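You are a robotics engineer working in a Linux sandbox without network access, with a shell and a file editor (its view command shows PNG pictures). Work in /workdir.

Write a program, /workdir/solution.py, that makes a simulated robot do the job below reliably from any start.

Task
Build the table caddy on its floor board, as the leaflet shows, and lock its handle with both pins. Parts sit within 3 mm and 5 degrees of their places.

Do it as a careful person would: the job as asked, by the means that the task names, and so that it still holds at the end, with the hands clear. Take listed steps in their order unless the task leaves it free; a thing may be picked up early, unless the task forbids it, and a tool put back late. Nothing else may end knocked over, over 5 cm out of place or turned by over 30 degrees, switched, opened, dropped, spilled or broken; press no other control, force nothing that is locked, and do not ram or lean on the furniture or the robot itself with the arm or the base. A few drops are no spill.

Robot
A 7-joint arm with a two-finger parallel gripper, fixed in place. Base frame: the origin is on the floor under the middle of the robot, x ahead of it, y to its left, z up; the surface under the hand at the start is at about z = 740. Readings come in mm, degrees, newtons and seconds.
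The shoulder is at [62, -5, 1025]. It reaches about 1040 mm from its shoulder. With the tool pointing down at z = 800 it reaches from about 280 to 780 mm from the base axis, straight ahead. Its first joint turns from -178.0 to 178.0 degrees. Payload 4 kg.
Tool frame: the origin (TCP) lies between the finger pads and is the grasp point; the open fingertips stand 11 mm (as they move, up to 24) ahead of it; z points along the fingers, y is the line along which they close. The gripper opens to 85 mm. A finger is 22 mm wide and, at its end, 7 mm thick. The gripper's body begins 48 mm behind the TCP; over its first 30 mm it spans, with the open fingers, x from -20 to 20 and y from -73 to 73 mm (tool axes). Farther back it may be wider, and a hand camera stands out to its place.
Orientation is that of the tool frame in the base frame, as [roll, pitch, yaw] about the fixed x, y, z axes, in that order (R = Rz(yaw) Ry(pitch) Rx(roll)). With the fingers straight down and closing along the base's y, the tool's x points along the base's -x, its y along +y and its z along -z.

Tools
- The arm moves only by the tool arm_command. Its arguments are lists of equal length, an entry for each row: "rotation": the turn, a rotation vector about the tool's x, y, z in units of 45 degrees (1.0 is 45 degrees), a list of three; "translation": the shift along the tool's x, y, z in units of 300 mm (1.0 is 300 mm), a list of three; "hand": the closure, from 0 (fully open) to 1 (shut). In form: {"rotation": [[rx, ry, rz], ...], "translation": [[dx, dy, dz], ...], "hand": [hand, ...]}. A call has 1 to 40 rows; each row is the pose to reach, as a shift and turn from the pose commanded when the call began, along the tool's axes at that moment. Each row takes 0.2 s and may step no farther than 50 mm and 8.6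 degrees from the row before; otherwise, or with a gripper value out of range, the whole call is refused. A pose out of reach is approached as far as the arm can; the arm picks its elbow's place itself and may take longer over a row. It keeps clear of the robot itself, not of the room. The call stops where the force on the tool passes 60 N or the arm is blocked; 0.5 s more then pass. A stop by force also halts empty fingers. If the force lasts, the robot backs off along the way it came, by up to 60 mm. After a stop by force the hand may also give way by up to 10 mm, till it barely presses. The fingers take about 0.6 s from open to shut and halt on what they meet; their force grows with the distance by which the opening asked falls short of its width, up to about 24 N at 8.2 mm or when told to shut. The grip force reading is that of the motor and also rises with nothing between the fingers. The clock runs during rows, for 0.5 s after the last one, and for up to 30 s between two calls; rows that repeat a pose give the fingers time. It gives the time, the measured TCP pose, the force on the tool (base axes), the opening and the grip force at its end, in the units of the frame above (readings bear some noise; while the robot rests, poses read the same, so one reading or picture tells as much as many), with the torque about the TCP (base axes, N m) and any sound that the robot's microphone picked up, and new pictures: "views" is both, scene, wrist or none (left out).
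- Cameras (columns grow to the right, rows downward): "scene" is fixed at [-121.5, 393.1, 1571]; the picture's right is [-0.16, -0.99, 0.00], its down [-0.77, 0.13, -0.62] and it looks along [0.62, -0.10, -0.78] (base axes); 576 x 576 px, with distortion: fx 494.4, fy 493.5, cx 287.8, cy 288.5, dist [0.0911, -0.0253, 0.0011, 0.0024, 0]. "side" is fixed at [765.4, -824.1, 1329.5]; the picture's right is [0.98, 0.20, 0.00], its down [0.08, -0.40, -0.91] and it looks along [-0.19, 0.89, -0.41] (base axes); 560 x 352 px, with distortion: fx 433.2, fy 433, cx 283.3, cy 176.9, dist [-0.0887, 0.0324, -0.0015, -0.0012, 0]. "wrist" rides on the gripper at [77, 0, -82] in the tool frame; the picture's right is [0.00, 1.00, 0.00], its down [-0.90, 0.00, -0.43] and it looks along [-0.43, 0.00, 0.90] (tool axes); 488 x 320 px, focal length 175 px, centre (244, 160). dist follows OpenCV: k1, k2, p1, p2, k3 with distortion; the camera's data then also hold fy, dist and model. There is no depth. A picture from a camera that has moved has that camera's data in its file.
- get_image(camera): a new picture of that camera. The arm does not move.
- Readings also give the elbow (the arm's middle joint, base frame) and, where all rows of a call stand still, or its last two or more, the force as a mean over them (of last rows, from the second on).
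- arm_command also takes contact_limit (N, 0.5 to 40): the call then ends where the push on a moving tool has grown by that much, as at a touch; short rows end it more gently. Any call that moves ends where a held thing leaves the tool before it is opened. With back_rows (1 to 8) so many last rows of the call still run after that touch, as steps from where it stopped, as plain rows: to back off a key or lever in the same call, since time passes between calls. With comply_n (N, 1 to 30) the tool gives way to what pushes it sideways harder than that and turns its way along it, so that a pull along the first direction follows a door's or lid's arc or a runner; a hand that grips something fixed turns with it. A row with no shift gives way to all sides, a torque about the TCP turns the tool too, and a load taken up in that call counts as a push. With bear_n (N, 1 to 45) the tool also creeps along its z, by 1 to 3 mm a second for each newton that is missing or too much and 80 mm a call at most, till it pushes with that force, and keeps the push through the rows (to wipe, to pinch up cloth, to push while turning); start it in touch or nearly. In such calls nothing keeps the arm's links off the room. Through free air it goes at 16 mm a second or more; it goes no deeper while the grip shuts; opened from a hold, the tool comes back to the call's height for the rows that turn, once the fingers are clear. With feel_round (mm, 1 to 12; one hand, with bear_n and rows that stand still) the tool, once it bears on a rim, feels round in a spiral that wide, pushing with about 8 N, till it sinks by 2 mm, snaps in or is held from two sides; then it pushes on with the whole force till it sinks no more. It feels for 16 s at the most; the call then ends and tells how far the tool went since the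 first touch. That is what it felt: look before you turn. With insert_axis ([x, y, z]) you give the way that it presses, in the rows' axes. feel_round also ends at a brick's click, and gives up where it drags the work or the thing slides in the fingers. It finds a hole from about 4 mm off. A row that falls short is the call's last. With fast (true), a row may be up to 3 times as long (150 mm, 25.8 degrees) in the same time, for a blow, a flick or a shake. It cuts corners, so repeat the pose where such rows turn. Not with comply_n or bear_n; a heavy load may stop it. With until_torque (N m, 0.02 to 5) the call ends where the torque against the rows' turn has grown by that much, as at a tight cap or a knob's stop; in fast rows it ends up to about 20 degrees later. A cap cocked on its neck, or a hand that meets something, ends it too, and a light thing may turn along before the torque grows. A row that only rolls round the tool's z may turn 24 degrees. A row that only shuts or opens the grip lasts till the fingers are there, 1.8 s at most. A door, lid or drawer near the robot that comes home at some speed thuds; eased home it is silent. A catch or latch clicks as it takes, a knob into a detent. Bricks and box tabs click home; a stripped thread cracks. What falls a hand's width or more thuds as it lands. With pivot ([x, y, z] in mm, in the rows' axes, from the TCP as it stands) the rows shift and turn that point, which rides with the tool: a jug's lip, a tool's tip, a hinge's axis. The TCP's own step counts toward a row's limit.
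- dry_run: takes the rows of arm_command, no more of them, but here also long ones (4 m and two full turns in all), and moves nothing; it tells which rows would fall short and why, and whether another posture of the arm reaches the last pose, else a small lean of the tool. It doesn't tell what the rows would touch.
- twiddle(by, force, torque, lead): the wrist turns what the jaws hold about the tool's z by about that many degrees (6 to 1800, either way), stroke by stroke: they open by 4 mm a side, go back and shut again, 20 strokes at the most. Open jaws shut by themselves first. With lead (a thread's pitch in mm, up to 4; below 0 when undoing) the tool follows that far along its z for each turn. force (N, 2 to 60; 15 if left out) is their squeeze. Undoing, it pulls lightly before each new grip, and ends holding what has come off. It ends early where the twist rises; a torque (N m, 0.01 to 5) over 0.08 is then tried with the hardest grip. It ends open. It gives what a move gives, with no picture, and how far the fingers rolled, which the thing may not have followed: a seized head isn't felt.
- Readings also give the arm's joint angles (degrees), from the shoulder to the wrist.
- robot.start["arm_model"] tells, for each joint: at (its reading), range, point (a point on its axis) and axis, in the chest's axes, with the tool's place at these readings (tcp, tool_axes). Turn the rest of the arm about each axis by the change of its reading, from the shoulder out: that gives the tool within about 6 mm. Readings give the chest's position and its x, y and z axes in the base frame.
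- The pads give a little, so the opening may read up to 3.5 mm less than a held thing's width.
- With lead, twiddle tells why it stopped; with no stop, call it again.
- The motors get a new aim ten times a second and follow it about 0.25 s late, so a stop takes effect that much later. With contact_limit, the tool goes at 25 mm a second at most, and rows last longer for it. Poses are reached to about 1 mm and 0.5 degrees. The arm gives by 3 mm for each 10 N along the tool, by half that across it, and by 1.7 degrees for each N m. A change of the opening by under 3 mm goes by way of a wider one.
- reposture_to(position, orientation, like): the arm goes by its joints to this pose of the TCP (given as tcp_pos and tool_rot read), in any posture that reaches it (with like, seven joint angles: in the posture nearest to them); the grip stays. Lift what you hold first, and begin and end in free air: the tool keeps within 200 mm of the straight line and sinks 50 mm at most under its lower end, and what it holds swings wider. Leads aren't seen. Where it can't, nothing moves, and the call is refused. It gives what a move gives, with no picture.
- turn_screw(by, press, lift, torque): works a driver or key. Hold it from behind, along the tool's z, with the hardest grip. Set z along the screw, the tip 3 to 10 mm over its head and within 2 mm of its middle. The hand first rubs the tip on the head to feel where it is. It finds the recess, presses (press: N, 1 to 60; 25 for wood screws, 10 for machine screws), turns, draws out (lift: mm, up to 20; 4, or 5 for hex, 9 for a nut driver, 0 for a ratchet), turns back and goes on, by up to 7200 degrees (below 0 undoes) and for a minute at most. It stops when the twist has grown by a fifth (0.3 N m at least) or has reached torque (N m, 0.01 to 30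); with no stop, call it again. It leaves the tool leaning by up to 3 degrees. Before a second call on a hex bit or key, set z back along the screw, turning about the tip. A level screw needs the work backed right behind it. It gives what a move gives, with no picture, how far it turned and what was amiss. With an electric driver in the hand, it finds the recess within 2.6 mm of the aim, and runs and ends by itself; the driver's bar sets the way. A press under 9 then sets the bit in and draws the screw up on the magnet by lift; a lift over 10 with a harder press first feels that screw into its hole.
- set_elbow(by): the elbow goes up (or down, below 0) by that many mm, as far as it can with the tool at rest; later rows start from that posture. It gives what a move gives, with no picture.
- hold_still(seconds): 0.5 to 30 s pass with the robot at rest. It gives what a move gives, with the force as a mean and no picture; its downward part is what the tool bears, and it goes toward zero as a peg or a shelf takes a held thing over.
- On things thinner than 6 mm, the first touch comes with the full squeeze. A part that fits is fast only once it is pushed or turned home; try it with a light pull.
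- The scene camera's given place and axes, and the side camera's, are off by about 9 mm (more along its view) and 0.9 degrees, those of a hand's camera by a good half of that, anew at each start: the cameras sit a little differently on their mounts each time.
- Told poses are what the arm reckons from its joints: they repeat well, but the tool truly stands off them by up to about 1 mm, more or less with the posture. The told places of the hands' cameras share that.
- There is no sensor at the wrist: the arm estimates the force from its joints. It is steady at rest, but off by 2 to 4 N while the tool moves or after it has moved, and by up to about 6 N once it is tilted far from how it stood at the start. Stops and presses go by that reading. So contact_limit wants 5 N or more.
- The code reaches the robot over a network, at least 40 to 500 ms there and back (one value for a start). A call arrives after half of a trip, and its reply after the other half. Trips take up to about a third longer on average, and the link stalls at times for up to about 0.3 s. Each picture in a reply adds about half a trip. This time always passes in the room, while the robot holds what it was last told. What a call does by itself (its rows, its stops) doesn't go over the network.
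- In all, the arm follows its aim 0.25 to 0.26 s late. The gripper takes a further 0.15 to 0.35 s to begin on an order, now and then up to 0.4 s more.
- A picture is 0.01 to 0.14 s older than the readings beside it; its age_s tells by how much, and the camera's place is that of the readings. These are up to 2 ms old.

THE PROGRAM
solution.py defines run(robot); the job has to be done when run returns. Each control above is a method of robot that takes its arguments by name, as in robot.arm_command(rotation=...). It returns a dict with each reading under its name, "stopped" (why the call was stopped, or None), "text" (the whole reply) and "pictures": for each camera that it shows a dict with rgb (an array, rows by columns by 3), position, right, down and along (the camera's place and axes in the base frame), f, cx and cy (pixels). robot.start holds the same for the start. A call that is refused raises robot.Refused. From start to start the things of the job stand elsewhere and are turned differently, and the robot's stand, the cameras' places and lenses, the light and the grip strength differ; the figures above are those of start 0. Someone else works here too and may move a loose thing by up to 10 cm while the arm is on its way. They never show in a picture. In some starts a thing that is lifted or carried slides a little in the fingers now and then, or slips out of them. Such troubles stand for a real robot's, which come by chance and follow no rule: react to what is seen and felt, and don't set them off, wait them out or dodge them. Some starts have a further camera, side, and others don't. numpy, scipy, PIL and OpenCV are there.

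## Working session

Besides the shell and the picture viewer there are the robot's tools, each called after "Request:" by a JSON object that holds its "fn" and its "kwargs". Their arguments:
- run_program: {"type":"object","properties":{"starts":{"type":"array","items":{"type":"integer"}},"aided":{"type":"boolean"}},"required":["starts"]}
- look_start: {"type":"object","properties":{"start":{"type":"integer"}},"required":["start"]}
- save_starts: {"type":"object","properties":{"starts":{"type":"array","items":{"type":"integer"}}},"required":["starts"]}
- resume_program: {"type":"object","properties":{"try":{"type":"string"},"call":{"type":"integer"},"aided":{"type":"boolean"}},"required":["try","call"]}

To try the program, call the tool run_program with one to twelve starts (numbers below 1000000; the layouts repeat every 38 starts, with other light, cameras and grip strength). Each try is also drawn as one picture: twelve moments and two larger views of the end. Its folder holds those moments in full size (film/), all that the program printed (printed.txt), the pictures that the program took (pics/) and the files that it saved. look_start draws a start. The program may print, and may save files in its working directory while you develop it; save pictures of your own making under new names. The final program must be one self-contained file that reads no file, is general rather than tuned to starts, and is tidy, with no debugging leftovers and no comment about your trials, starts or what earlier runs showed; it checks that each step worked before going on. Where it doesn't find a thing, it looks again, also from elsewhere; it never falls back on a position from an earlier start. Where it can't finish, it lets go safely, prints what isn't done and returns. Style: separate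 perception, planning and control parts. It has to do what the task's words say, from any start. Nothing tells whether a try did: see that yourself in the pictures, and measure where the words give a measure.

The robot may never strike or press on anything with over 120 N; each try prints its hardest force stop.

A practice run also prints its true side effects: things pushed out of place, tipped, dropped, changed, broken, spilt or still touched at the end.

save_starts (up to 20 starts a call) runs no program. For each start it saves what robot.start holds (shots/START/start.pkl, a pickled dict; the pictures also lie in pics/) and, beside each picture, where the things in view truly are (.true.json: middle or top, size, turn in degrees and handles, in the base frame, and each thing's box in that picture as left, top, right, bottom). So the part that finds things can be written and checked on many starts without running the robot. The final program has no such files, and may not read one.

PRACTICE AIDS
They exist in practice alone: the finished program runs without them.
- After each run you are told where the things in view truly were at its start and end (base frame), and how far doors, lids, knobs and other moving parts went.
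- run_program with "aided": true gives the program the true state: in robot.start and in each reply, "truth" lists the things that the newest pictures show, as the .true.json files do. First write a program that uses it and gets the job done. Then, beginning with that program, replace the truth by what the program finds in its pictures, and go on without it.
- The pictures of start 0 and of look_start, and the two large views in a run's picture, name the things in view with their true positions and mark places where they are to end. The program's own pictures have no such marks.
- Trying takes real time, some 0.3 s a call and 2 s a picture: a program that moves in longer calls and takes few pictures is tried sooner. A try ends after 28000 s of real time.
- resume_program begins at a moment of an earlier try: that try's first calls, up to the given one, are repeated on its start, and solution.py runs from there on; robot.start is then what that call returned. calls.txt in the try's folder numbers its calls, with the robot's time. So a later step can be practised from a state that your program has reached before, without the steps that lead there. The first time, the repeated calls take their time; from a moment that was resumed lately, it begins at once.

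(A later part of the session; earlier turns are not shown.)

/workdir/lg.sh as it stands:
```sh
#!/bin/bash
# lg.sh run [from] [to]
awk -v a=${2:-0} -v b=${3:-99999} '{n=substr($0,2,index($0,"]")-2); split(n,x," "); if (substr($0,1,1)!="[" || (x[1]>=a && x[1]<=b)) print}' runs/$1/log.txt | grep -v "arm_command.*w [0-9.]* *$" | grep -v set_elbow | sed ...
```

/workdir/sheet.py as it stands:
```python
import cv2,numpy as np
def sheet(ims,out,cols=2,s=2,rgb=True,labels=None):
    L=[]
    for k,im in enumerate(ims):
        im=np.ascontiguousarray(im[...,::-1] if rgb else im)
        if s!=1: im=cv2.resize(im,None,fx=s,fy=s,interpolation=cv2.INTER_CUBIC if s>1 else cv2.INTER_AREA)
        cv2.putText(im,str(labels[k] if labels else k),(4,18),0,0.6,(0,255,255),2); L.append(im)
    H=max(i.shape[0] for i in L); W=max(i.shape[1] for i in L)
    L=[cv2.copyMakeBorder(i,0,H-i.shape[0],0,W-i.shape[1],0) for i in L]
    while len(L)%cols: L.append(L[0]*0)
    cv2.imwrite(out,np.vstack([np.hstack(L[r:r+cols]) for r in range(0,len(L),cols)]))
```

Request:
{"fn": "run_program", "kwargs": {"starts": [512,513,514,515,516,517,518,519,520,521,522,523]}}

```text
start 512: the program ran to its end; ended at 632 s after 443 calls; force stops 0; side effects: none; picture: runs/033_start512/film.png
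truly, at the start (base frame, mm): caddy floor middle [413.0, 404.0, 748.0], turned -51.0 degrees; end board middle [250.0, 715.0, 845.0], turned 46.0 degrees; side rail middle [625.0, 200.0, 767.0], turned 48.0 degrees; end board middle [297.0, 670.0, 845.0], turned 46.0 degrees; side rail middle [668.0, 161.0, 767.0], turned 48.0 degrees; short divider middle [181.0, 600.0, 767.0], turned -44.0 degrees; handle bar middle [580.0, 285.0, 757.0], turned 44.0 degrees; locking pin middle [271.0, 549.0, 779.0], turned -44.0 degrees; locking pin middle [326.0, 607.0, 779.0], turned -44.0 degrees; parts board middle [614.0, 210.0, 750.0], turned -42.0 degrees
truly, at the end (base frame, mm): caddy floor middle [413.0, 403.0, 748.0], turned -52.0 degrees; end board middle [354.0, 477.0, 834.0], turned 38.0 degrees; side rail middle [380.0, 377.0, 798.0], turned -52.0 degrees; end board middle [471.0, 328.0, 834.0], turned 38.0 degrees; side rail middle [446.0, 429.0, 798.0], turned 128.0 degrees; short divider middle [413.0, 403.0, 798.0], turned 39.0 degrees; handle bar middle [412.0, 403.0, 901.0], turned -52.0 degrees; locking pin middle [478.0, 320.0, 913.0], turned 128.0 degrees; locking pin middle [346.0, 486.0, 913.0], turned 129.0 degrees; caddy leaflet middle [674.0, 589.0, 873.0], turned -44.0 degrees; parts board middle [614.0, 210.0, 750.0], turned -42.0 degrees; parts board middle [261.0, 640.0, 757.0], turned -44.0 degrees
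The caddy is built and its handle is locked with both pins.
troubles: 1 ['422:pin 2 is not where it was'] t 631.8

start 513: the program ran to its end; ended at 642 s after 449 calls; force stops 0; side effects: none; picture: runs/033_start513/film.png
truly, at the start (base frame, mm): caddy floor middle [390.0, 403.0, 748.0], turned -55.0 degrees; end board middle [252.0, 768.0, 845.0], turned 53.0 degrees; side rail middle [658.0, 220.0, 767.0], turned 35.0 degrees; end board middle [304.0, 729.0, 845.0], turned 53.0 degrees; side rail middle [691.0, 172.0, 767.0], turned 35.0 degrees; short divider middle [198.0, 646.0, 767.0], turned -37.0 degrees; handle bar middle [723.0, 232.0, 757.0], turned -145.0 degrees; locking pin middle [293.0, 606.0, 779.0], turned -37.0 degrees; locking pin middle [341.0, 670.0, 779.0], turned -37.0 degrees; parts board middle [649.0, 232.0, 750.0], turned -55.0 degrees
truly, at the end (base frame, mm): caddy floor middle [380.0, 416.0, 748.0], turned -55.0 degrees; end board middle [326.0, 494.0, 834.0], turned 35.0 degrees; side rail middle [414.0, 440.0, 798.0], turned 125.0 degrees; end board middle [435.0, 338.0, 834.0], turned -145.0 degrees; side rail middle [346.0, 391.0, 798.0], turned 125.0 degrees; short divider middle [380.0, 416.0, 798.0], turned -145.0 degrees; handle bar middle [380.0, 415.0, 901.0], turned -55.0 degrees; locking pin middle [320.0, 502.0, 913.0], turned -55.0 degrees; locking pin middle [441.0, 329.0, 913.0], turned 124.0 degrees; parts board middle [273.0, 696.0, 757.0], turned -37.0 degrees; caddy leaflet middle [683.0, 655.0, 873.0], turned -45.0 degrees; parts board middle [649.0, 232.0, 750.0], turned -55.0 degrees
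The caddy is built and its handle is locked with both pins.
troubles: 1 ['148:side rail 2 has slid too far in the '] t 641.4

start 514: the program ran to its end; ended at 691 s after 410 calls; force stops 0; side effects: none; picture: runs/033_start514/film.png
truly, at the start (base frame, mm): caddy floor middle [413.0, 440.0, 748.0], turned -139.0 degrees; end board middle [272.0, 689.0, 845.0], turned 47.0 degrees; side rail middle [686.0, 156.0, 767.0], turned 52.0 degrees; end board middle [319.0, 645.0, 845.0], turned 47.0 degrees; side rail middle [732.0, 120.0, 767.0], turned 52.0 degrees; short divider middle [205.0, 574.0, 767.0], turned -43.0 degrees; handle bar middle [627.0, 251.0, 757.0], turned -132.0 degrees; locking pin middle [294.0, 524.0, 779.0], turned -43.0 degrees; locking pin middle [349.0, 582.0, 779.0], turned -43.0 degrees; parts board middle [285.0, 615.0, 757.0], turned -43.0 degrees
truly, at the end (base frame, mm): caddy floor middle [414.0, 440.0, 748.0], turned -139.0 degrees; end board middle [343.0, 377.0, 834.0], turned 131.0 degrees; side rail middle [386.0, 472.0, 798.0], turned 41.0 degrees; end board middle [485.0, 503.0, 834.0], turned 131.0 degrees; side rail middle [442.0, 409.0, 798.0], turned 41.0 degrees; short divider middle [414.0, 440.0, 798.0], turned -48.0 degrees; handle bar middle [414.0, 440.0, 901.0], turned -139.0 degrees; locking pin middle [493.0, 510.0, 913.0], turned 41.0 degrees; locking pin middle [335.0, 370.0, 913.0], turned -138.0 degrees; caddy leaflet middle [671.0, 591.0, 873.0], turned -47.0 degrees; parts board middle [285.0, 616.0, 757.0], turned -43.0 degrees
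The caddy is built and its handle is locked with both pins.
troubles: 0 [] t 689.4

start 515: the program ran to its end; ended at 706 s after 452 calls; force stops 0; side effects: none; picture: runs/033_start515/film.png
truly, at the start (base frame, mm): caddy floor middle [414.0, 360.0, 748.0], turned 3.0 degrees; end board middle [170.0, 628.0, 845.0], turned 37.0 degrees; side rail middle [578.0, 139.0, 767.0], turned 45.0 degrees; end board middle [210.0, 576.0, 845.0], turned 37.0 degrees; side rail middle [619.0, 98.0, 767.0], turned 45.0 degrees; short divider middle [85.0, 525.0, 767.0], turned -53.0 degrees; handle bar middle [647.0, 21.0, 748.0], turned -130.0 degrees; locking pin middle [166.0, 461.0, 779.0], turned -53.0 degrees; locking pin middle [229.0, 509.0, 779.0], turned -53.0 degrees; parts board middle [171.0, 553.0, 757.0], turned -53.0 degrees; caddy leaflet middle [577.0, 549.0, 873.0], turned -45.0 degrees; parts board middle [567.0, 150.0, 750.0], turned -45.0 degrees
truly, at the end (base frame, mm): caddy floor middle [414.0, 361.0, 748.0], turned 3.0 degrees; end board middle [509.0, 366.0, 834.0], turned 93.0 degrees; side rail middle [417.0, 319.0, 798.0], turned -177.0 degrees; end board middle [319.0, 356.0, 834.0], turned 93.0 degrees; side rail middle [412.0, 403.0, 798.0], turned 3.0 degrees; short divider middle [414.0, 361.0, 798.0], turned 93.0 degrees; handle bar middle [415.0, 361.0, 901.0], turned 3.0 degrees; locking pin middle [309.0, 355.0, 913.0], turned 3.0 degrees; locking pin middle [520.0, 367.0, 913.0], turned 3.0 degrees; caddy leaflet middle [577.0, 549.0, 873.0], turned -45.0 degrees; parts board middle [567.0, 150.0, 750.0], turned -45.0 degrees; parts board middle [171.0, 552.0, 757.0], turned -53.0 degrees
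The caddy is built and its handle is locked with both pins.
troubles: 0 [] t 705.7

start 516: the program ran to its end; ended at 696 s after 419 calls; force stops 0; side effects: none; picture: runs/033_start516/film.png
truly, at the start (base frame, mm): caddy floor middle [305.0, 420.0, 748.0], turned -52.0 degrees; end board middle [162.0, 755.0, 845.0], turned 25.0 degrees; side rail middle [579.0, 295.0, 767.0], turned 43.0 degrees; end board middle [189.0, 696.0, 845.0], turned 25.0 degrees; side rail middle [619.0, 252.0, 767.0], turned 43.0 degrees; short divider middle [57.0, 674.0, 767.0], turned -65.0 degrees; handle bar middle [630.0, 163.0, 748.0], turned -136.0 degrees; locking pin middle [121.0, 594.0, 779.0], turned -65.0 degrees; locking pin middle [194.0, 627.0, 779.0], turned -65.0 degrees
truly, at the end (base frame, mm): caddy floor middle [303.0, 422.0, 748.0], turned -51.0 degrees; end board middle [243.0, 496.0, 834.0], turned -141.0 degrees; side rail middle [336.0, 448.0, 798.0], turned -51.0 degrees; end board middle [362.0, 347.0, 834.0], turned -141.0 degrees; side rail middle [270.0, 395.0, 798.0], turned -51.0 degrees; short divider middle [303.0, 422.0, 798.0], turned -141.0 degrees; handle bar middle [302.0, 422.0, 901.0], turned 129.0 degrees; locking pin middle [368.0, 339.0, 913.0], turned 128.0 degrees; locking pin middle [236.0, 504.0, 913.0], turned -51.0 degrees; parts board middle [570.0, 304.0, 750.0], turned -47.0 degrees; parts board middle [146.0, 682.0, 757.0], turned -65.0 degrees; caddy leaflet middle [589.0, 670.0, 873.0], turned -44.0 degrees
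The caddy is built and its handle is locked with both pins.
troubles: 0 [] t 695.2

start 517: the program ran to its end; ended at 602 s after 422 calls; force stops 0; side effects: none; picture: runs/033_start517/film.png
truly, at the start (base frame, mm): caddy floor middle [427.0, 359.0, 748.0], turned -163.0 degrees; end board middle [239.0, 611.0, 845.0], turned 53.0 degrees; side rail middle [703.0, 145.0, 767.0], turned 39.0 degrees; end board middle [291.0, 572.0, 845.0], turned 53.0 degrees; side rail middle [739.0, 100.0, 767.0], turned 39.0 degrees; short divider middle [185.0, 489.0, 767.0], turned -37.0 degrees; handle bar middle [566.0, 209.0, 755.0], turned -116.0 degrees; locking pin middle [280.0, 449.0, 779.0], turned -37.0 degrees; locking pin middle [328.0, 513.0, 779.0], turned -37.0 degrees; parts board middle [693.0, 157.0, 750.0], turned -51.0 degrees
truly, at the end (base frame, mm): caddy floor middle [427.0, 359.0, 748.0], turned -163.0 degrees; end board middle [518.0, 387.0, 834.0], turned 107.0 degrees; side rail middle [439.0, 319.0, 798.0], turned 17.0 degrees; end board middle [336.0, 332.0, 834.0], turned 107.0 degrees; side rail middle [415.0, 400.0, 798.0], turned 17.0 degrees; short divider middle [427.0, 360.0, 798.0], turned 107.0 degrees; handle bar middle [427.0, 360.0, 901.0], turned 17.0 degrees; locking pin middle [529.0, 391.0, 913.0], turned 17.0 degrees; locking pin middle [326.0, 329.0, 913.0], turned 17.0 degrees; parts board middle [260.0, 539.0, 757.0], turned -37.0 degrees; caddy leaflet middle [568.0, 659.0, 873.0], turned -36.0 degrees; parts board middle [693.0, 157.0, 750.0], turned -51.0 degrees
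The caddy is built and its handle is locked with both pins.
troubles: 0 [] t 601.7

start 518: the program ran to its end; ended at 828 s after 515 calls; force stops 0; side effects: none; picture: runs/033_start518/film.png
truly, at the start (base frame, mm): caddy floor middle [427.0, 460.0, 748.0], turned 42.0 degrees; end board middle [195.0, 652.0, 845.0], turned 43.0 degrees; side rail middle [666.0, 195.0, 767.0], turned 32.0 degrees; end board middle [240.0, 605.0, 845.0], turned 43.0 degrees; side rail middle [697.0, 146.0, 767.0], turned 32.0 degrees; short divider middle [121.0, 541.0, 767.0], turned -47.0 degrees; handle bar middle [545.0, 278.0, 756.0], turned -112.0 degrees; locking pin middle [208.0, 485.0, 779.0], turned -47.0 degrees; locking pin middle [266.0, 540.0, 779.0], turned -47.0 degrees; parts board middle [204.0, 577.0, 757.0], turned -47.0 degrees
truly, at the end (base frame, mm): caddy floor middle [425.0, 458.0, 748.0], turned 42.0 degrees; end board middle [495.0, 522.0, 834.0], turned -48.0 degrees; side rail middle [453.0, 427.0, 798.0], turned 42.0 degrees; end board middle [354.0, 394.0, 834.0], turned 132.0 degrees; side rail middle [397.0, 489.0, 798.0], turned 42.0 degrees; short divider middle [425.0, 458.0, 798.0], turned 132.0 degrees; handle bar middle [425.0, 459.0, 901.0], turned -138.0 degrees; locking pin middle [504.0, 529.0, 913.0], turned 42.0 degrees; locking pin middle [347.0, 388.0, 913.0], turned -138.0 degrees; caddy leaflet middle [649.0, 616.0, 873.0], turned -44.0 degrees; parts board middle [204.0, 578.0, 757.0], turned -47.0 degrees
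The caddy is built and its handle is locked with both pins.
troubles: 1 ['332:floor board is not where it was'] t 826.5

start 519: the program ran to its end; ended at 620 s after 419 calls; force stops 0; side effects: none; picture: runs/033_start519/film.png
truly, at the start (base frame, mm): caddy floor middle [361.0, 413.0, 748.0], turned 44.0 degrees; end board middle [201.0, 616.0, 845.0], turned 35.0 degrees; side rail middle [635.0, 102.0, 767.0], turned 28.0 degrees; end board middle [238.0, 563.0, 845.0], turned 35.0 degrees; side rail middle [662.0, 51.0, 767.0], turned 28.0 degrees; short divider middle [111.0, 518.0, 767.0], turned -55.0 degrees; handle bar middle [433.0, 269.0, 748.0], turned 66.0 degrees; locking pin middle [189.0, 450.0, 779.0], turned -55.0 degrees; locking pin middle [254.0, 495.0, 779.0], turned -55.0 degrees; parts board middle [627.0, 115.0, 750.0], turned -62.0 degrees; caddy leaflet middle [668.0, 520.0, 873.0], turned -48.0 degrees
truly, at the end (base frame, mm): caddy floor middle [361.0, 414.0, 748.0], turned 44.0 degrees; end board middle [293.0, 347.0, 834.0], turned -46.0 degrees; side rail middle [332.0, 443.0, 798.0], turned 44.0 degrees; end board middle [429.0, 479.0, 834.0], turned -46.0 degrees; side rail middle [390.0, 383.0, 798.0], turned 44.0 degrees; short divider middle [361.0, 414.0, 798.0], turned -46.0 degrees; handle bar middle [362.0, 414.0, 901.0], turned 44.0 degrees; locking pin middle [438.0, 488.0, 913.0], turned 45.0 degrees; locking pin middle [287.0, 340.0, 913.0], turned 44.0 degrees; parts board middle [200.0, 543.0, 757.0], turned -55.0 degrees; caddy leaflet middle [668.0, 520.0, 873.0], turned -48.0 degrees
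The caddy is built and its handle is locked with both pins.
troubles: 0 [] t 619.5

start 520: the program ran to its end; ended at 607 s after 402 calls; force stops 0; side effects: none; picture: runs/033_start520/film.png
truly, at the start (base frame, mm): caddy floor middle [432.0, 277.0, 748.0], turned 120.0 degrees; end board middle [242.0, 549.0, 845.0], turned 40.0 degrees; side rail middle [638.0, 53.0, 767.0], turned 45.0 degrees; end board middle [283.0, 499.0, 845.0], turned 40.0 degrees; side rail middle [679.0, 12.0, 767.0], turned 45.0 degrees; short divider middle [161.0, 443.0, 767.0], turned -50.0 degrees; handle bar middle [748.0, -3.0, 748.0], turned -140.0 degrees; locking pin middle [244.0, 382.0, 779.0], turned -50.0 degrees; locking pin middle [306.0, 433.0, 779.0], turned -50.0 degrees; caddy leaflet middle [662.0, 435.0, 873.0], turned -48.0 degrees; parts board middle [628.0, 64.0, 750.0], turned -45.0 degrees; parts board middle [246.0, 474.0, 757.0], turned -50.0 degrees
truly, at the end (base frame, mm): caddy floor middle [431.0, 278.0, 748.0], turned 120.0 degrees; end board middle [479.0, 196.0, 834.0], turned -149.0 degrees; side rail middle [395.0, 256.0, 798.0], turned 121.0 degrees; end board middle [383.0, 360.0, 834.0], turned 30.0 degrees; side rail middle [467.0, 299.0, 798.0], turned 121.0 degrees; short divider middle [431.0, 278.0, 798.0], turned 31.0 degrees; handle bar middle [431.0, 278.0, 901.0], turned -60.0 degrees; locking pin middle [484.0, 187.0, 913.0], turned 120.0 degrees; locking pin middle [377.0, 369.0, 913.0], turned -59.0 degrees; caddy leaflet middle [662.0, 435.0, 873.0], turned -48.0 degrees; parts board middle [244.0, 473.0, 757.0], turned -50.0 degrees; parts board middle [627.0, 64.0, 750.0], turned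 -45.0 degrees
The caddy is built and its handle is locked with both pins.
troubles: 0 [] t 606.2

start 521: the program ran to its end; ended at 768 s after 522 calls; force stops 0; side effects: none; picture: runs/033_start521/film.png
truly, at the start (base frame, mm): caddy floor middle [344.0, 467.0, 748.0], turned 57.0 degrees; end board middle [207.0, 707.0, 845.0], turned 47.0 degrees; side rail middle [616.0, 206.0, 767.0], turned 27.0 degrees; end board middle [254.0, 662.0, 845.0], turned 47.0 degrees; side rail middle [642.0, 154.0, 767.0], turned 27.0 degrees; short divider middle [140.0, 591.0, 767.0], turned -43.0 degrees; handle bar middle [511.0, 250.0, 757.0], turned -135.0 degrees; locking pin middle [230.0, 541.0, 779.0], turned -43.0 degrees; locking pin middle [285.0, 600.0, 779.0], turned -43.0 degrees; parts board middle [220.0, 633.0, 757.0], turned -43.0 degrees
truly, at the end (base frame, mm): caddy floor middle [339.0, 472.0, 748.0], turned 61.0 degrees; end board middle [293.0, 389.0, 834.0], turned -29.0 degrees; side rail middle [376.0, 452.0, 798.0], turned 61.0 degrees; end board middle [385.0, 555.0, 834.0], turned 151.0 degrees; side rail middle [302.0, 492.0, 798.0], turned 61.0 degrees; short divider middle [339.0, 472.0, 798.0], turned 151.0 degrees; handle bar middle [340.0, 472.0, 901.0], turned -119.0 degrees; locking pin middle [391.0, 564.0, 913.0], turned -119.0 degrees; locking pin middle [289.0, 379.0, 913.0], turned -119.0 degrees; parts board middle [221.0, 634.0, 757.0], turned -43.0 degrees; caddy leaflet middle [656.0, 594.0, 873.0], turned -46.0 degrees
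The caddy is built and its handle is locked with both pins.
troubles: 1 ['146:side rail 1 has slid too far in the '] t 767.4

start 522: the program ran to its end; ended at 642 s after 416 calls; force stops 0; side effects: none; picture: runs/033_start522/film.png
truly, at the start (base frame, mm): caddy floor middle [337.0, 343.0, 748.0], turned -38.0 degrees; end board middle [161.0, 679.0, 845.0], turned 65.0 degrees; side rail middle [637.0, 207.0, 767.0], turned 47.0 degrees; end board middle [219.0, 651.0, 845.0], turned 65.0 degrees; side rail middle [679.0, 168.0, 767.0], turned 47.0 degrees; short divider middle [132.0, 549.0, 767.0], turned -25.0 degrees; handle bar middle [585.0, 255.0, 757.0], turned 47.0 degrees; locking pin middle [233.0, 529.0, 779.0], turned -25.0 degrees; locking pin middle [267.0, 601.0, 779.0], turned -25.0 degrees; parts board middle [626.0, 218.0, 750.0], turned -43.0 degrees
truly, at the end (base frame, mm): caddy floor middle [336.0, 343.0, 748.0], turned -38.0 degrees; end board middle [261.0, 401.0, 834.0], turned 52.0 degrees; side rail middle [362.0, 375.0, 798.0], turned 142.0 degrees; end board middle [411.0, 284.0, 834.0], turned 52.0 degrees; side rail middle [310.0, 309.0, 798.0], turned 142.0 degrees; short divider middle [336.0, 342.0, 798.0], turned -128.0 degrees; handle bar middle [335.0, 342.0, 901.0], turned -38.0 degrees; locking pin middle [418.0, 277.0, 913.0], turned 142.0 degrees; locking pin middle [252.0, 407.0, 913.0], turned 142.0 degrees; caddy leaflet middle [613.0, 585.0, 873.0], turned -45.0 degrees; parts board middle [195.0, 612.0, 757.0], turned -25.0 degrees; parts board middle [626.0, 218.0, 750.0], turned -43.0 degrees
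The caddy is built and its handle is locked with both pins.
troubles: 0 [] t 640.8

start 523: the program ran to its end; ended at 718 s after 410 calls; force stops 0; side effects: none; picture: runs/033_start523/film.png
truly, at the start (base frame, mm): caddy floor middle [435.0, 451.0, 748.0], turned -133.0 degrees; end board middle [202.0, 691.0, 845.0], turned 69.0 degrees; side rail middle [688.0, 211.0, 767.0], turned 47.0 degrees; end board middle [263.0, 667.0, 845.0], turned 69.0 degrees; side rail middle [731.0, 171.0, 767.0], turned 47.0 degrees; short divider middle [183.0, 559.0, 767.0], turned -21.0 degrees; handle bar middle [637.0, 259.0, 757.0], turned 47.0 degrees; locking pin middle [285.0, 546.0, 779.0], turned -21.0 degrees; locking pin middle [314.0, 620.0, 779.0], turned -21.0 degrees; parts board middle [677.0, 221.0, 750.0], turned -43.0 degrees
truly, at the end (base frame, mm): caddy floor middle [435.0, 451.0, 748.0], turned -132.0 degrees; end board middle [371.0, 381.0, 834.0], turned -42.0 degrees; side rail middle [403.0, 480.0, 798.0], turned 48.0 degrees; end board middle [498.0, 522.0, 834.0], turned 138.0 degrees; side rail middle [466.0, 423.0, 798.0], turned 48.0 degrees; short divider middle [434.0, 452.0, 798.0], turned -42.0 degrees; handle bar middle [435.0, 452.0, 901.0], turned 48.0 degrees; locking pin middle [506.0, 530.0, 913.0], turned 47.0 degrees; locking pin middle [364.0, 374.0, 913.0], turned 48.0 degrees; caddy leaflet middle [648.0, 620.0, 873.0], turned -45.0 degrees; parts board middle [241.0, 627.0, 757.0], turned -21.0 degrees; parts board middle [677.0, 221.0, 750.0], turned -43.0 degrees
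The caddy is built and its handle is locked with both pins.
troubles: 0 [] t 716.4
```

```bash
cd /workdir && python summ.py 033 && cp -r src src_v10 && ./lg.sh 033_start512 395 443 | tail -40; echo; ./lg.sh 033_start518 310 380 | head -50
```

```text
512  e. e. s. s. d. hE hE h px23. p.[422:pin 2]  cpu 57.5
513  e. e~10. s~10. s~10[148:side rail 2 has slid t]~10>N~10. s~10. d~10. hE~10 hE px2 p.  cpu 69.0
514  e. e. s. s. d. hE hE h p. p.  cpu 59.8
515  e~10. e~10. s~10. s~10. d. hE hE p. p. h  cpu 59.2
516  e. e. s. s. d. hE hE h p. p.  cpu 61.0
517  e. e. s. s. d. hE hE p. p. h  cpu 59.7
518  e. e. s. s. d. hE hE[332:floor board] hE h p. p.  cpu 65.0
519  e. e. s. s. d. hE~10 hE h p. p.  cpu 57.2
520  e. e. sH~10x12. s. d. hE hE p. p.  cpu 54.8
521  e. e~10. s~10. s~10[146:side rail 1 has slid t]~10>N~10. s. d~10. hE~10 hE h p. p. h  cpu 81.2
522 R e. e. s. s. d. hE hE h p. p.  cpu 54.4
523 R e. e. s. s. d. hE hE h p. p.  cpu 51.0
[401 582] taken w 16.1 [68.2 57.8 7.1 48.9 -5.6 73.6 -106.9]
[401 582] PUT handle bar [106. 0. 8. 0. 0. 90.] w16 tip[0. -11. 5.] tilt0
[406 591] hold pin 2 True 0.0 slid [0.14 -0.49 0.1 0.24 0.18 0.05] wr1.00/18 sc0.00/0 
[406 591] follow_up handle bar True moved [0.1 -0.15 0.03 0.19 -0.01 0.06] barx 0.9 wr0.99/25 sc1.00/67 
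[410 595] hold pin 2 True 0.0 slid [0.14 -0.49 0.1 0.24 0.18 0.05] wr0.88/18 sc0.00/0 
[410 595] follow_up handle bar True moved [-0.33 0.15 0.02 -0.01 -0.02 -0.03] barx 0.9 wr1.00/29 sc0.98/65 
[417 605] arm_command 5 [339.9 494.2 936.6] F [1.2 -0.1 2.4] w 16.1  5 touch
[417 605] pushed: short -0.7 off [0.11 -0.67 -0.72 -0.39 -0.12 0.03] [46.9 42.7 -27.1 68.5 18.9 72.8 55.2]
[422 609] follow_up pin 2 False moved [0. 0. 0. 0. 0. 0.] barx 0.9 wr0.77/31 sc0.56/9 
[422 609] TROUBLE the pin 2 is not where it was
[422 609] SEEK pin 2 [347.36 484.13 912.9 ]
[433 620] follow_up pin 2 True moved [0.27 -1.44 0.09 -0.14 0.39 0.49] barx -0.6 wr0.89/19 sc0.64/14 wr0.78/18 
[433 620] INSPECT
[443 632] follow_up end board 1 True moved [-0.15 0.4 0.1 0.05 -0.01 0.13] barx -0.6 sc0.96/52 wr0.96/53 si0.92/75 
[443 632] follow_up end board 2 True moved [-0.01 0.04 0.01 0. 0. 0.01] barx -0.6 sc0.94/54 wr0.93/44 si0.96/51 
[443 632] {'end board 1': [95.0, -0.0, 0.0, -0.0, -0.1, 90.1], 'end board 2': [-95.1, 0.0, -0.0, -0.1, -0.0, 90.0], 'side rail 1': [-0.0, -41.9, 42.1, 0.3, -0.0
[443 632] cpu 57.572790966999996

[312 514] follow_up floor board False moved [0. 0. 0. 0. 0. 0.] wr0.00/0 sc0.68/72 
[312 514] follow_up floor board False moved [0. 0. 0. 0. 0. 0.] wr0.00/0 sc0.48/72 
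[316 519] hold handle bar True 0.0 slid [-0.58 -0.01 -0.39 -0.02 0.17 0.15] wr0.85/82 sc0.62/72 
[316 519] follow_up floor board True moved [-1.84 -0.37 0.46 0. -0.02 -0.17] wr0.00/0 sc0.72/70 
[324 529] follow_up floor board False moved [0. 0. 0. 0. 0. 0.] wr0.33/13 sc0.53/71 
[324 529] follow_up floor board False moved [0. 0. 0. 0. 0. 0.] wr0.21/14 sc0.50/70 
[328 534] hold handle bar True 0.0 slid [-0.31 -0.04 -0.6 -0. 0.33 0.12] wr0.84/86 sc0.65/74 
[328 534] follow_up floor board True moved [-0.89 -0.24 0.03 -0.04 -0.08 0.18] wr0.00/0 sc0.71/70 
[332 538] hold handle bar True 0.0 slid [-0.12 0.1 1.18 0.02 -0.75 0.03] wr1.00/77 sc0.70/76 
[332 538] follow_up floor board False moved [0. 0. 0. 0. 0. 0.] wr0.00/0 sc0.66/70 
[332 538] TROUBLE the floor board is not where it was
[338 548] follow_up handle bar True moved [0.16 0.09 -5.5 0.76 1.11 -0.03] barx -95.8 wr0.95/124 sc0.71/87 
[338 548] SEEK floor board [424.56 458.44 747.38]
[348 560] follow_up floor board True moved [0.15 -0.05 -0.41 0.02 -0.64 -0.19] barx -94.0 wr0.95/91 sc0.93/70 wr0.99/44 
[348 560] TAKE handle bar w16 tip[-56. 0. -10.] tilt1
[353 571] follow_up handle bar True moved [-0.04 0.13 0.47 -0.04 -0.02 0. ] barx -93.1 wr0.99/108 sc0.75/87 
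[359 582] taken w 15.9 [53.2 38.8 2.8 75.3 -2.3 66.1 -7.9]
[362 583] hold handle bar True 0.0 slid [-0.27 -0.13 -0.74 0.03 0.5 0.3 ] wr1.00/46 sc0.75/75 
[367 589] follow_up floor board True moved [-0.55 0.07 0.44 0.02 -0.17 -0.06] wr0.80/10 sc0.96/70 
[371 594] follow_up floor board True moved [-0.72 0.1 1.1 -0.02 -0.04 -0.02] wr1.00/1 sc0.96/70 
[372 596] ENTER [0. 0. 145. 0. 0. 180.] w16 tip[-56. 0. -10.] tilt0
[375 598] hold handle bar True 0.0 slid [-0.03 -0.21 -1.05 0.03 0.52 0.03] wr1.00/66 sc0.82/72 
[375 598] follow_up floor board True moved [-0.51 -0.13 -0.08 0.08 0.02 0.09] wr1.00/10 sc0.94/70 
[379 602] hold handle bar True 0.0 slid [-0.36 -0.11 -1.33 0.01 0.63 0.09] wr0.99/67 sc0.72/72 
[379 602] follow_up floor board True moved [0.99 0.11 0.61 0.03 -0.08 -0.07] wr0.00/0 sc0.91/70 
```

```bash
cd /workdir && cat pv.py pc.py; ls runs/033_start518 | grep -E "o3[0-3]" ; python - <<'EOF'
import cv2,numpy as np
ims=[cv2.imread(f'/workdir/runs/033_start518/{n}') for n in ('o332_up.jpg','o324_up.jpg')]
cv2.imwrite('/workdir/v/a.png',np.vstack(ims))
EOF
```

```text
import sys,cv2,numpy as np
from sheet import sheet
d=sys.argv[1]; names=sys.argv[4:]
ims=[cv2.imread(f'runs/{d}/pics/{n}.png') for n in names]
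sheet(ims,'v/a.png',cols=int(sys.argv[2]),s=float(sys.argv[3]),rgb=False,labels=names)
import sys,cv2,numpy as np
from sheet import sheet
d=sys.argv[1]; x0,y0,x1,y1=map(int,sys.argv[4].split(',')); names=sys.argv[5:]
ims=[cv2.imread(f'runs/{d}/pics/{n}.png')[y0:y1,x0:x1] for n in names]
sheet(ims,'v/a.png',cols=int(sys.argv[2]),s=float(sys.argv[3]),rgb=False,labels=names)
o300_hold.jpg
o300_up.jpg
o304_hold.jpg
o304_up.jpg
o312_up.jpg
o316_hold.jpg
o316_up.jpg
o324_up.jpg
o328_hold.jpg
o328_up.jpg
o332_hold.jpg
o332_up.jpg
o338_up.jpg
```

View /workdir/v/a.png

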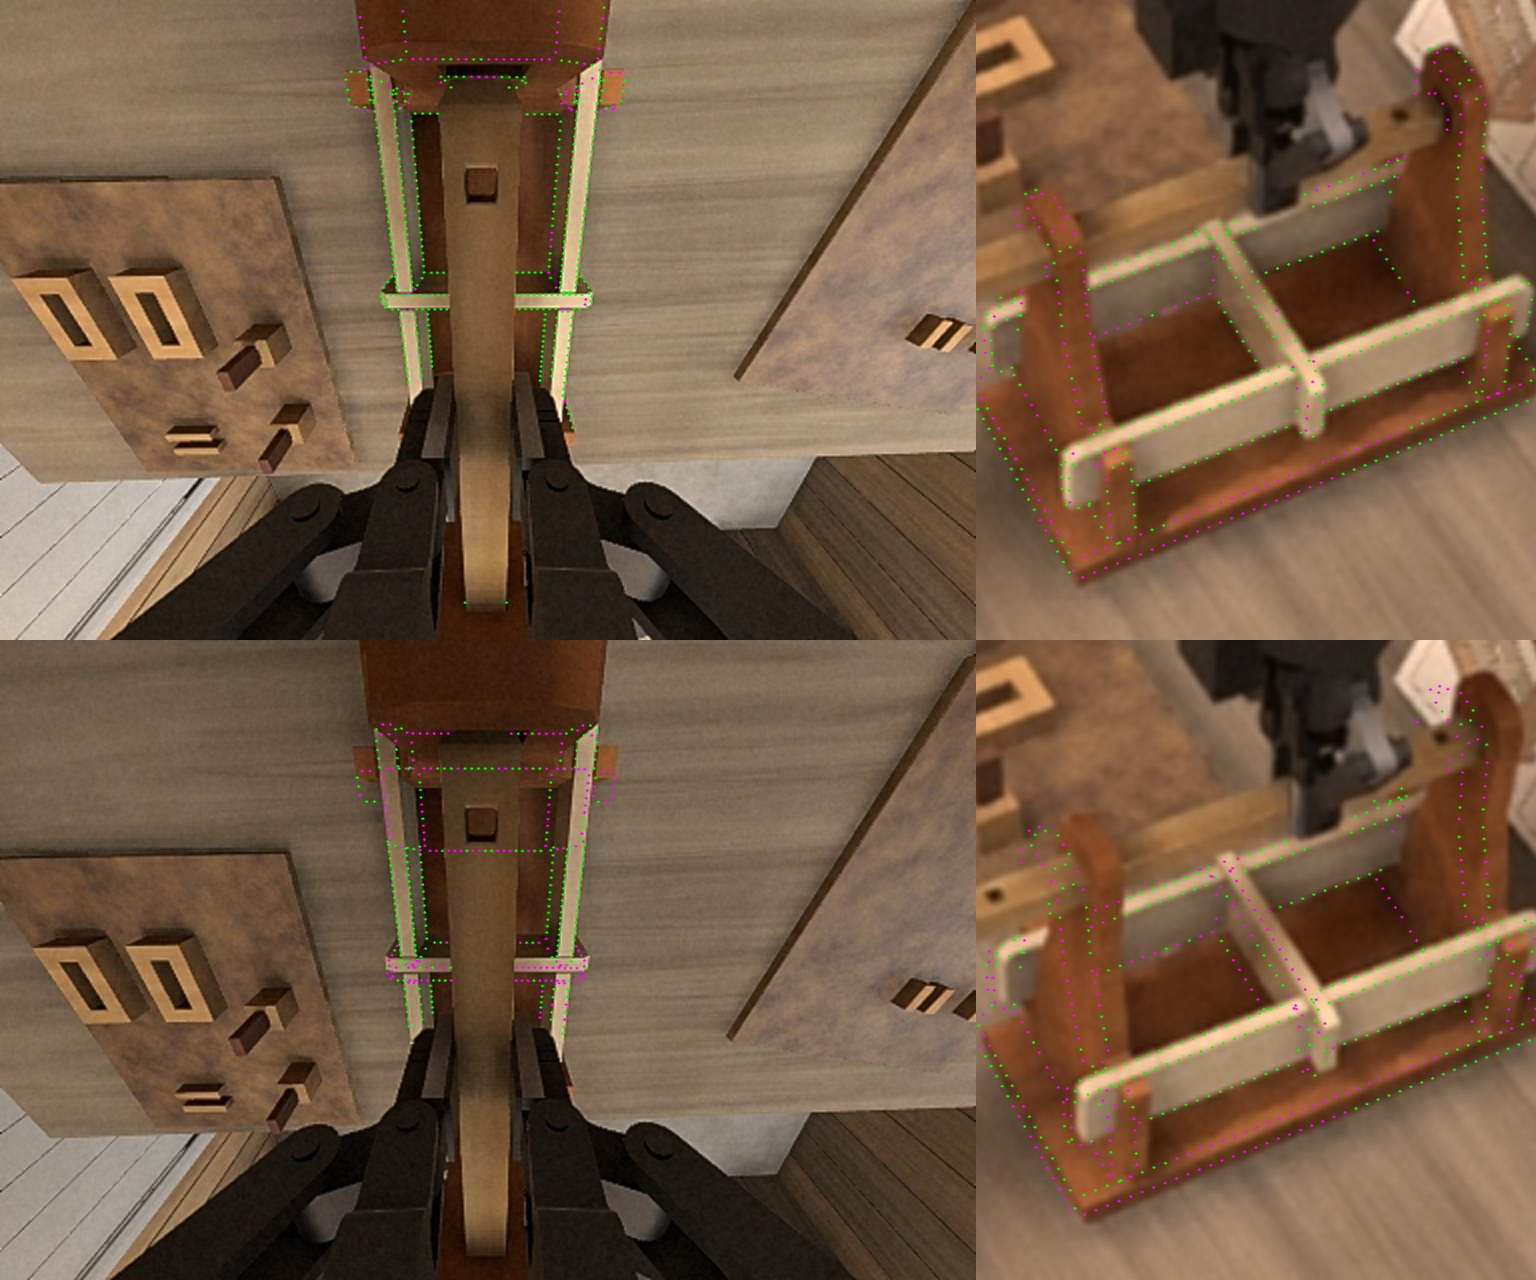

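```bash
cd /workdir && ls runs/033_start512 | grep -v -E "^(o[0-9]|d[0-9])"; for s in $(seq 512 523); do echo -n "$s "; grep -m1 "find handle bar" runs/033_start$s/log.txt | cut -c1-120; done; head -30 runs/033_start512/calls.txt; cat runs/033_start512/printed.txt | head
```

```text
calls.txt
film
film.png
log.txt
pics
printed.txt
solution.py
512 [ 17    18] find handle bar True [ 580.17  283.92  756.87    0.34   -0.57 -135.67] 0.95 
513 [ 17    19] find handle bar True [ 723.21  232.35  756.5     0.08   -0.58 -144.65] 1.00 
514 [ 16    19] find handle bar True [ 625.96  252.33  756.72   73.58 -163.78   -0.8 ] 0.86 
515 [ 16    17] find handle bar True [ 645.98   21.13  747.81   -0.54    1.29 -130.39] 0.97 
516 [ 16    18] find handle bar True [ 631.17  163.64  747.33    0.01    0.29 -136.4 ] 0.82 
517 [ 16    16] find handle bar True [ 564.99  208.96  754.95   -0.2    -7.19 -115.19] 0.93 
518 [ 16    20] find handle bar True [ 544.82  278.29  755.39   -0.88   -5.71 -112.24] 0.94 
519 [ 21    30] find handle bar True [434.24 270.06 748.28  -0.2   -0.09  65.84] 0.98 
520 [ 16    17] find handle bar True [749.43  -1.13 747.14  87.32  31.74  30.61] 0.96 
521 [ 16    17] find handle bar True [ 512.08  249.58  756.98    0.18   -0.71 -134.81] 0.99 
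522 [ 17    25] find handle bar True [ 585.84  255.68  756.32    0.22   -0.64 -132.77] 0.98 
523 [ 17    26] find handle bar True [ 636.8   258.04  756.75    0.63   -1.84 -133.01] 0.97 
1 2.0 s arm_command
2 5.1 s arm_command
3 6.9 s set_elbow
4 7.9 s hold_still
5 8.0 s get_image
6 8.1 s get_image
7 8.2 s get_image
8 11.6 s arm_command
9 12.7 s hold_still
10 12.7 s get_image
11 12.8 s get_image
12 12.9 s get_image
13 17.4 s arm_command
14 18.5 s hold_still
15 18.5 s get_image
16 18.6 s get_image
17 18.7 s get_image
18 44.2 s arm_command
19 45.2 s hold_still
20 45.3 s get_image
21 49.0 s arm_command
22 50.0 s hold_still
23 50.1 s get_image
24 53.7 s arm_command
25 54.8 s hold_still
26 54.8 s get_image
27 58.5 s arm_command
28 60.0 s set_elbow
29 61.1 s hold_still
30 61.1 s get_image
The caddy is built and its handle is locked with both pins.
troubles: 1 ['422:pin 2 is not where it was'] t 631.8
```

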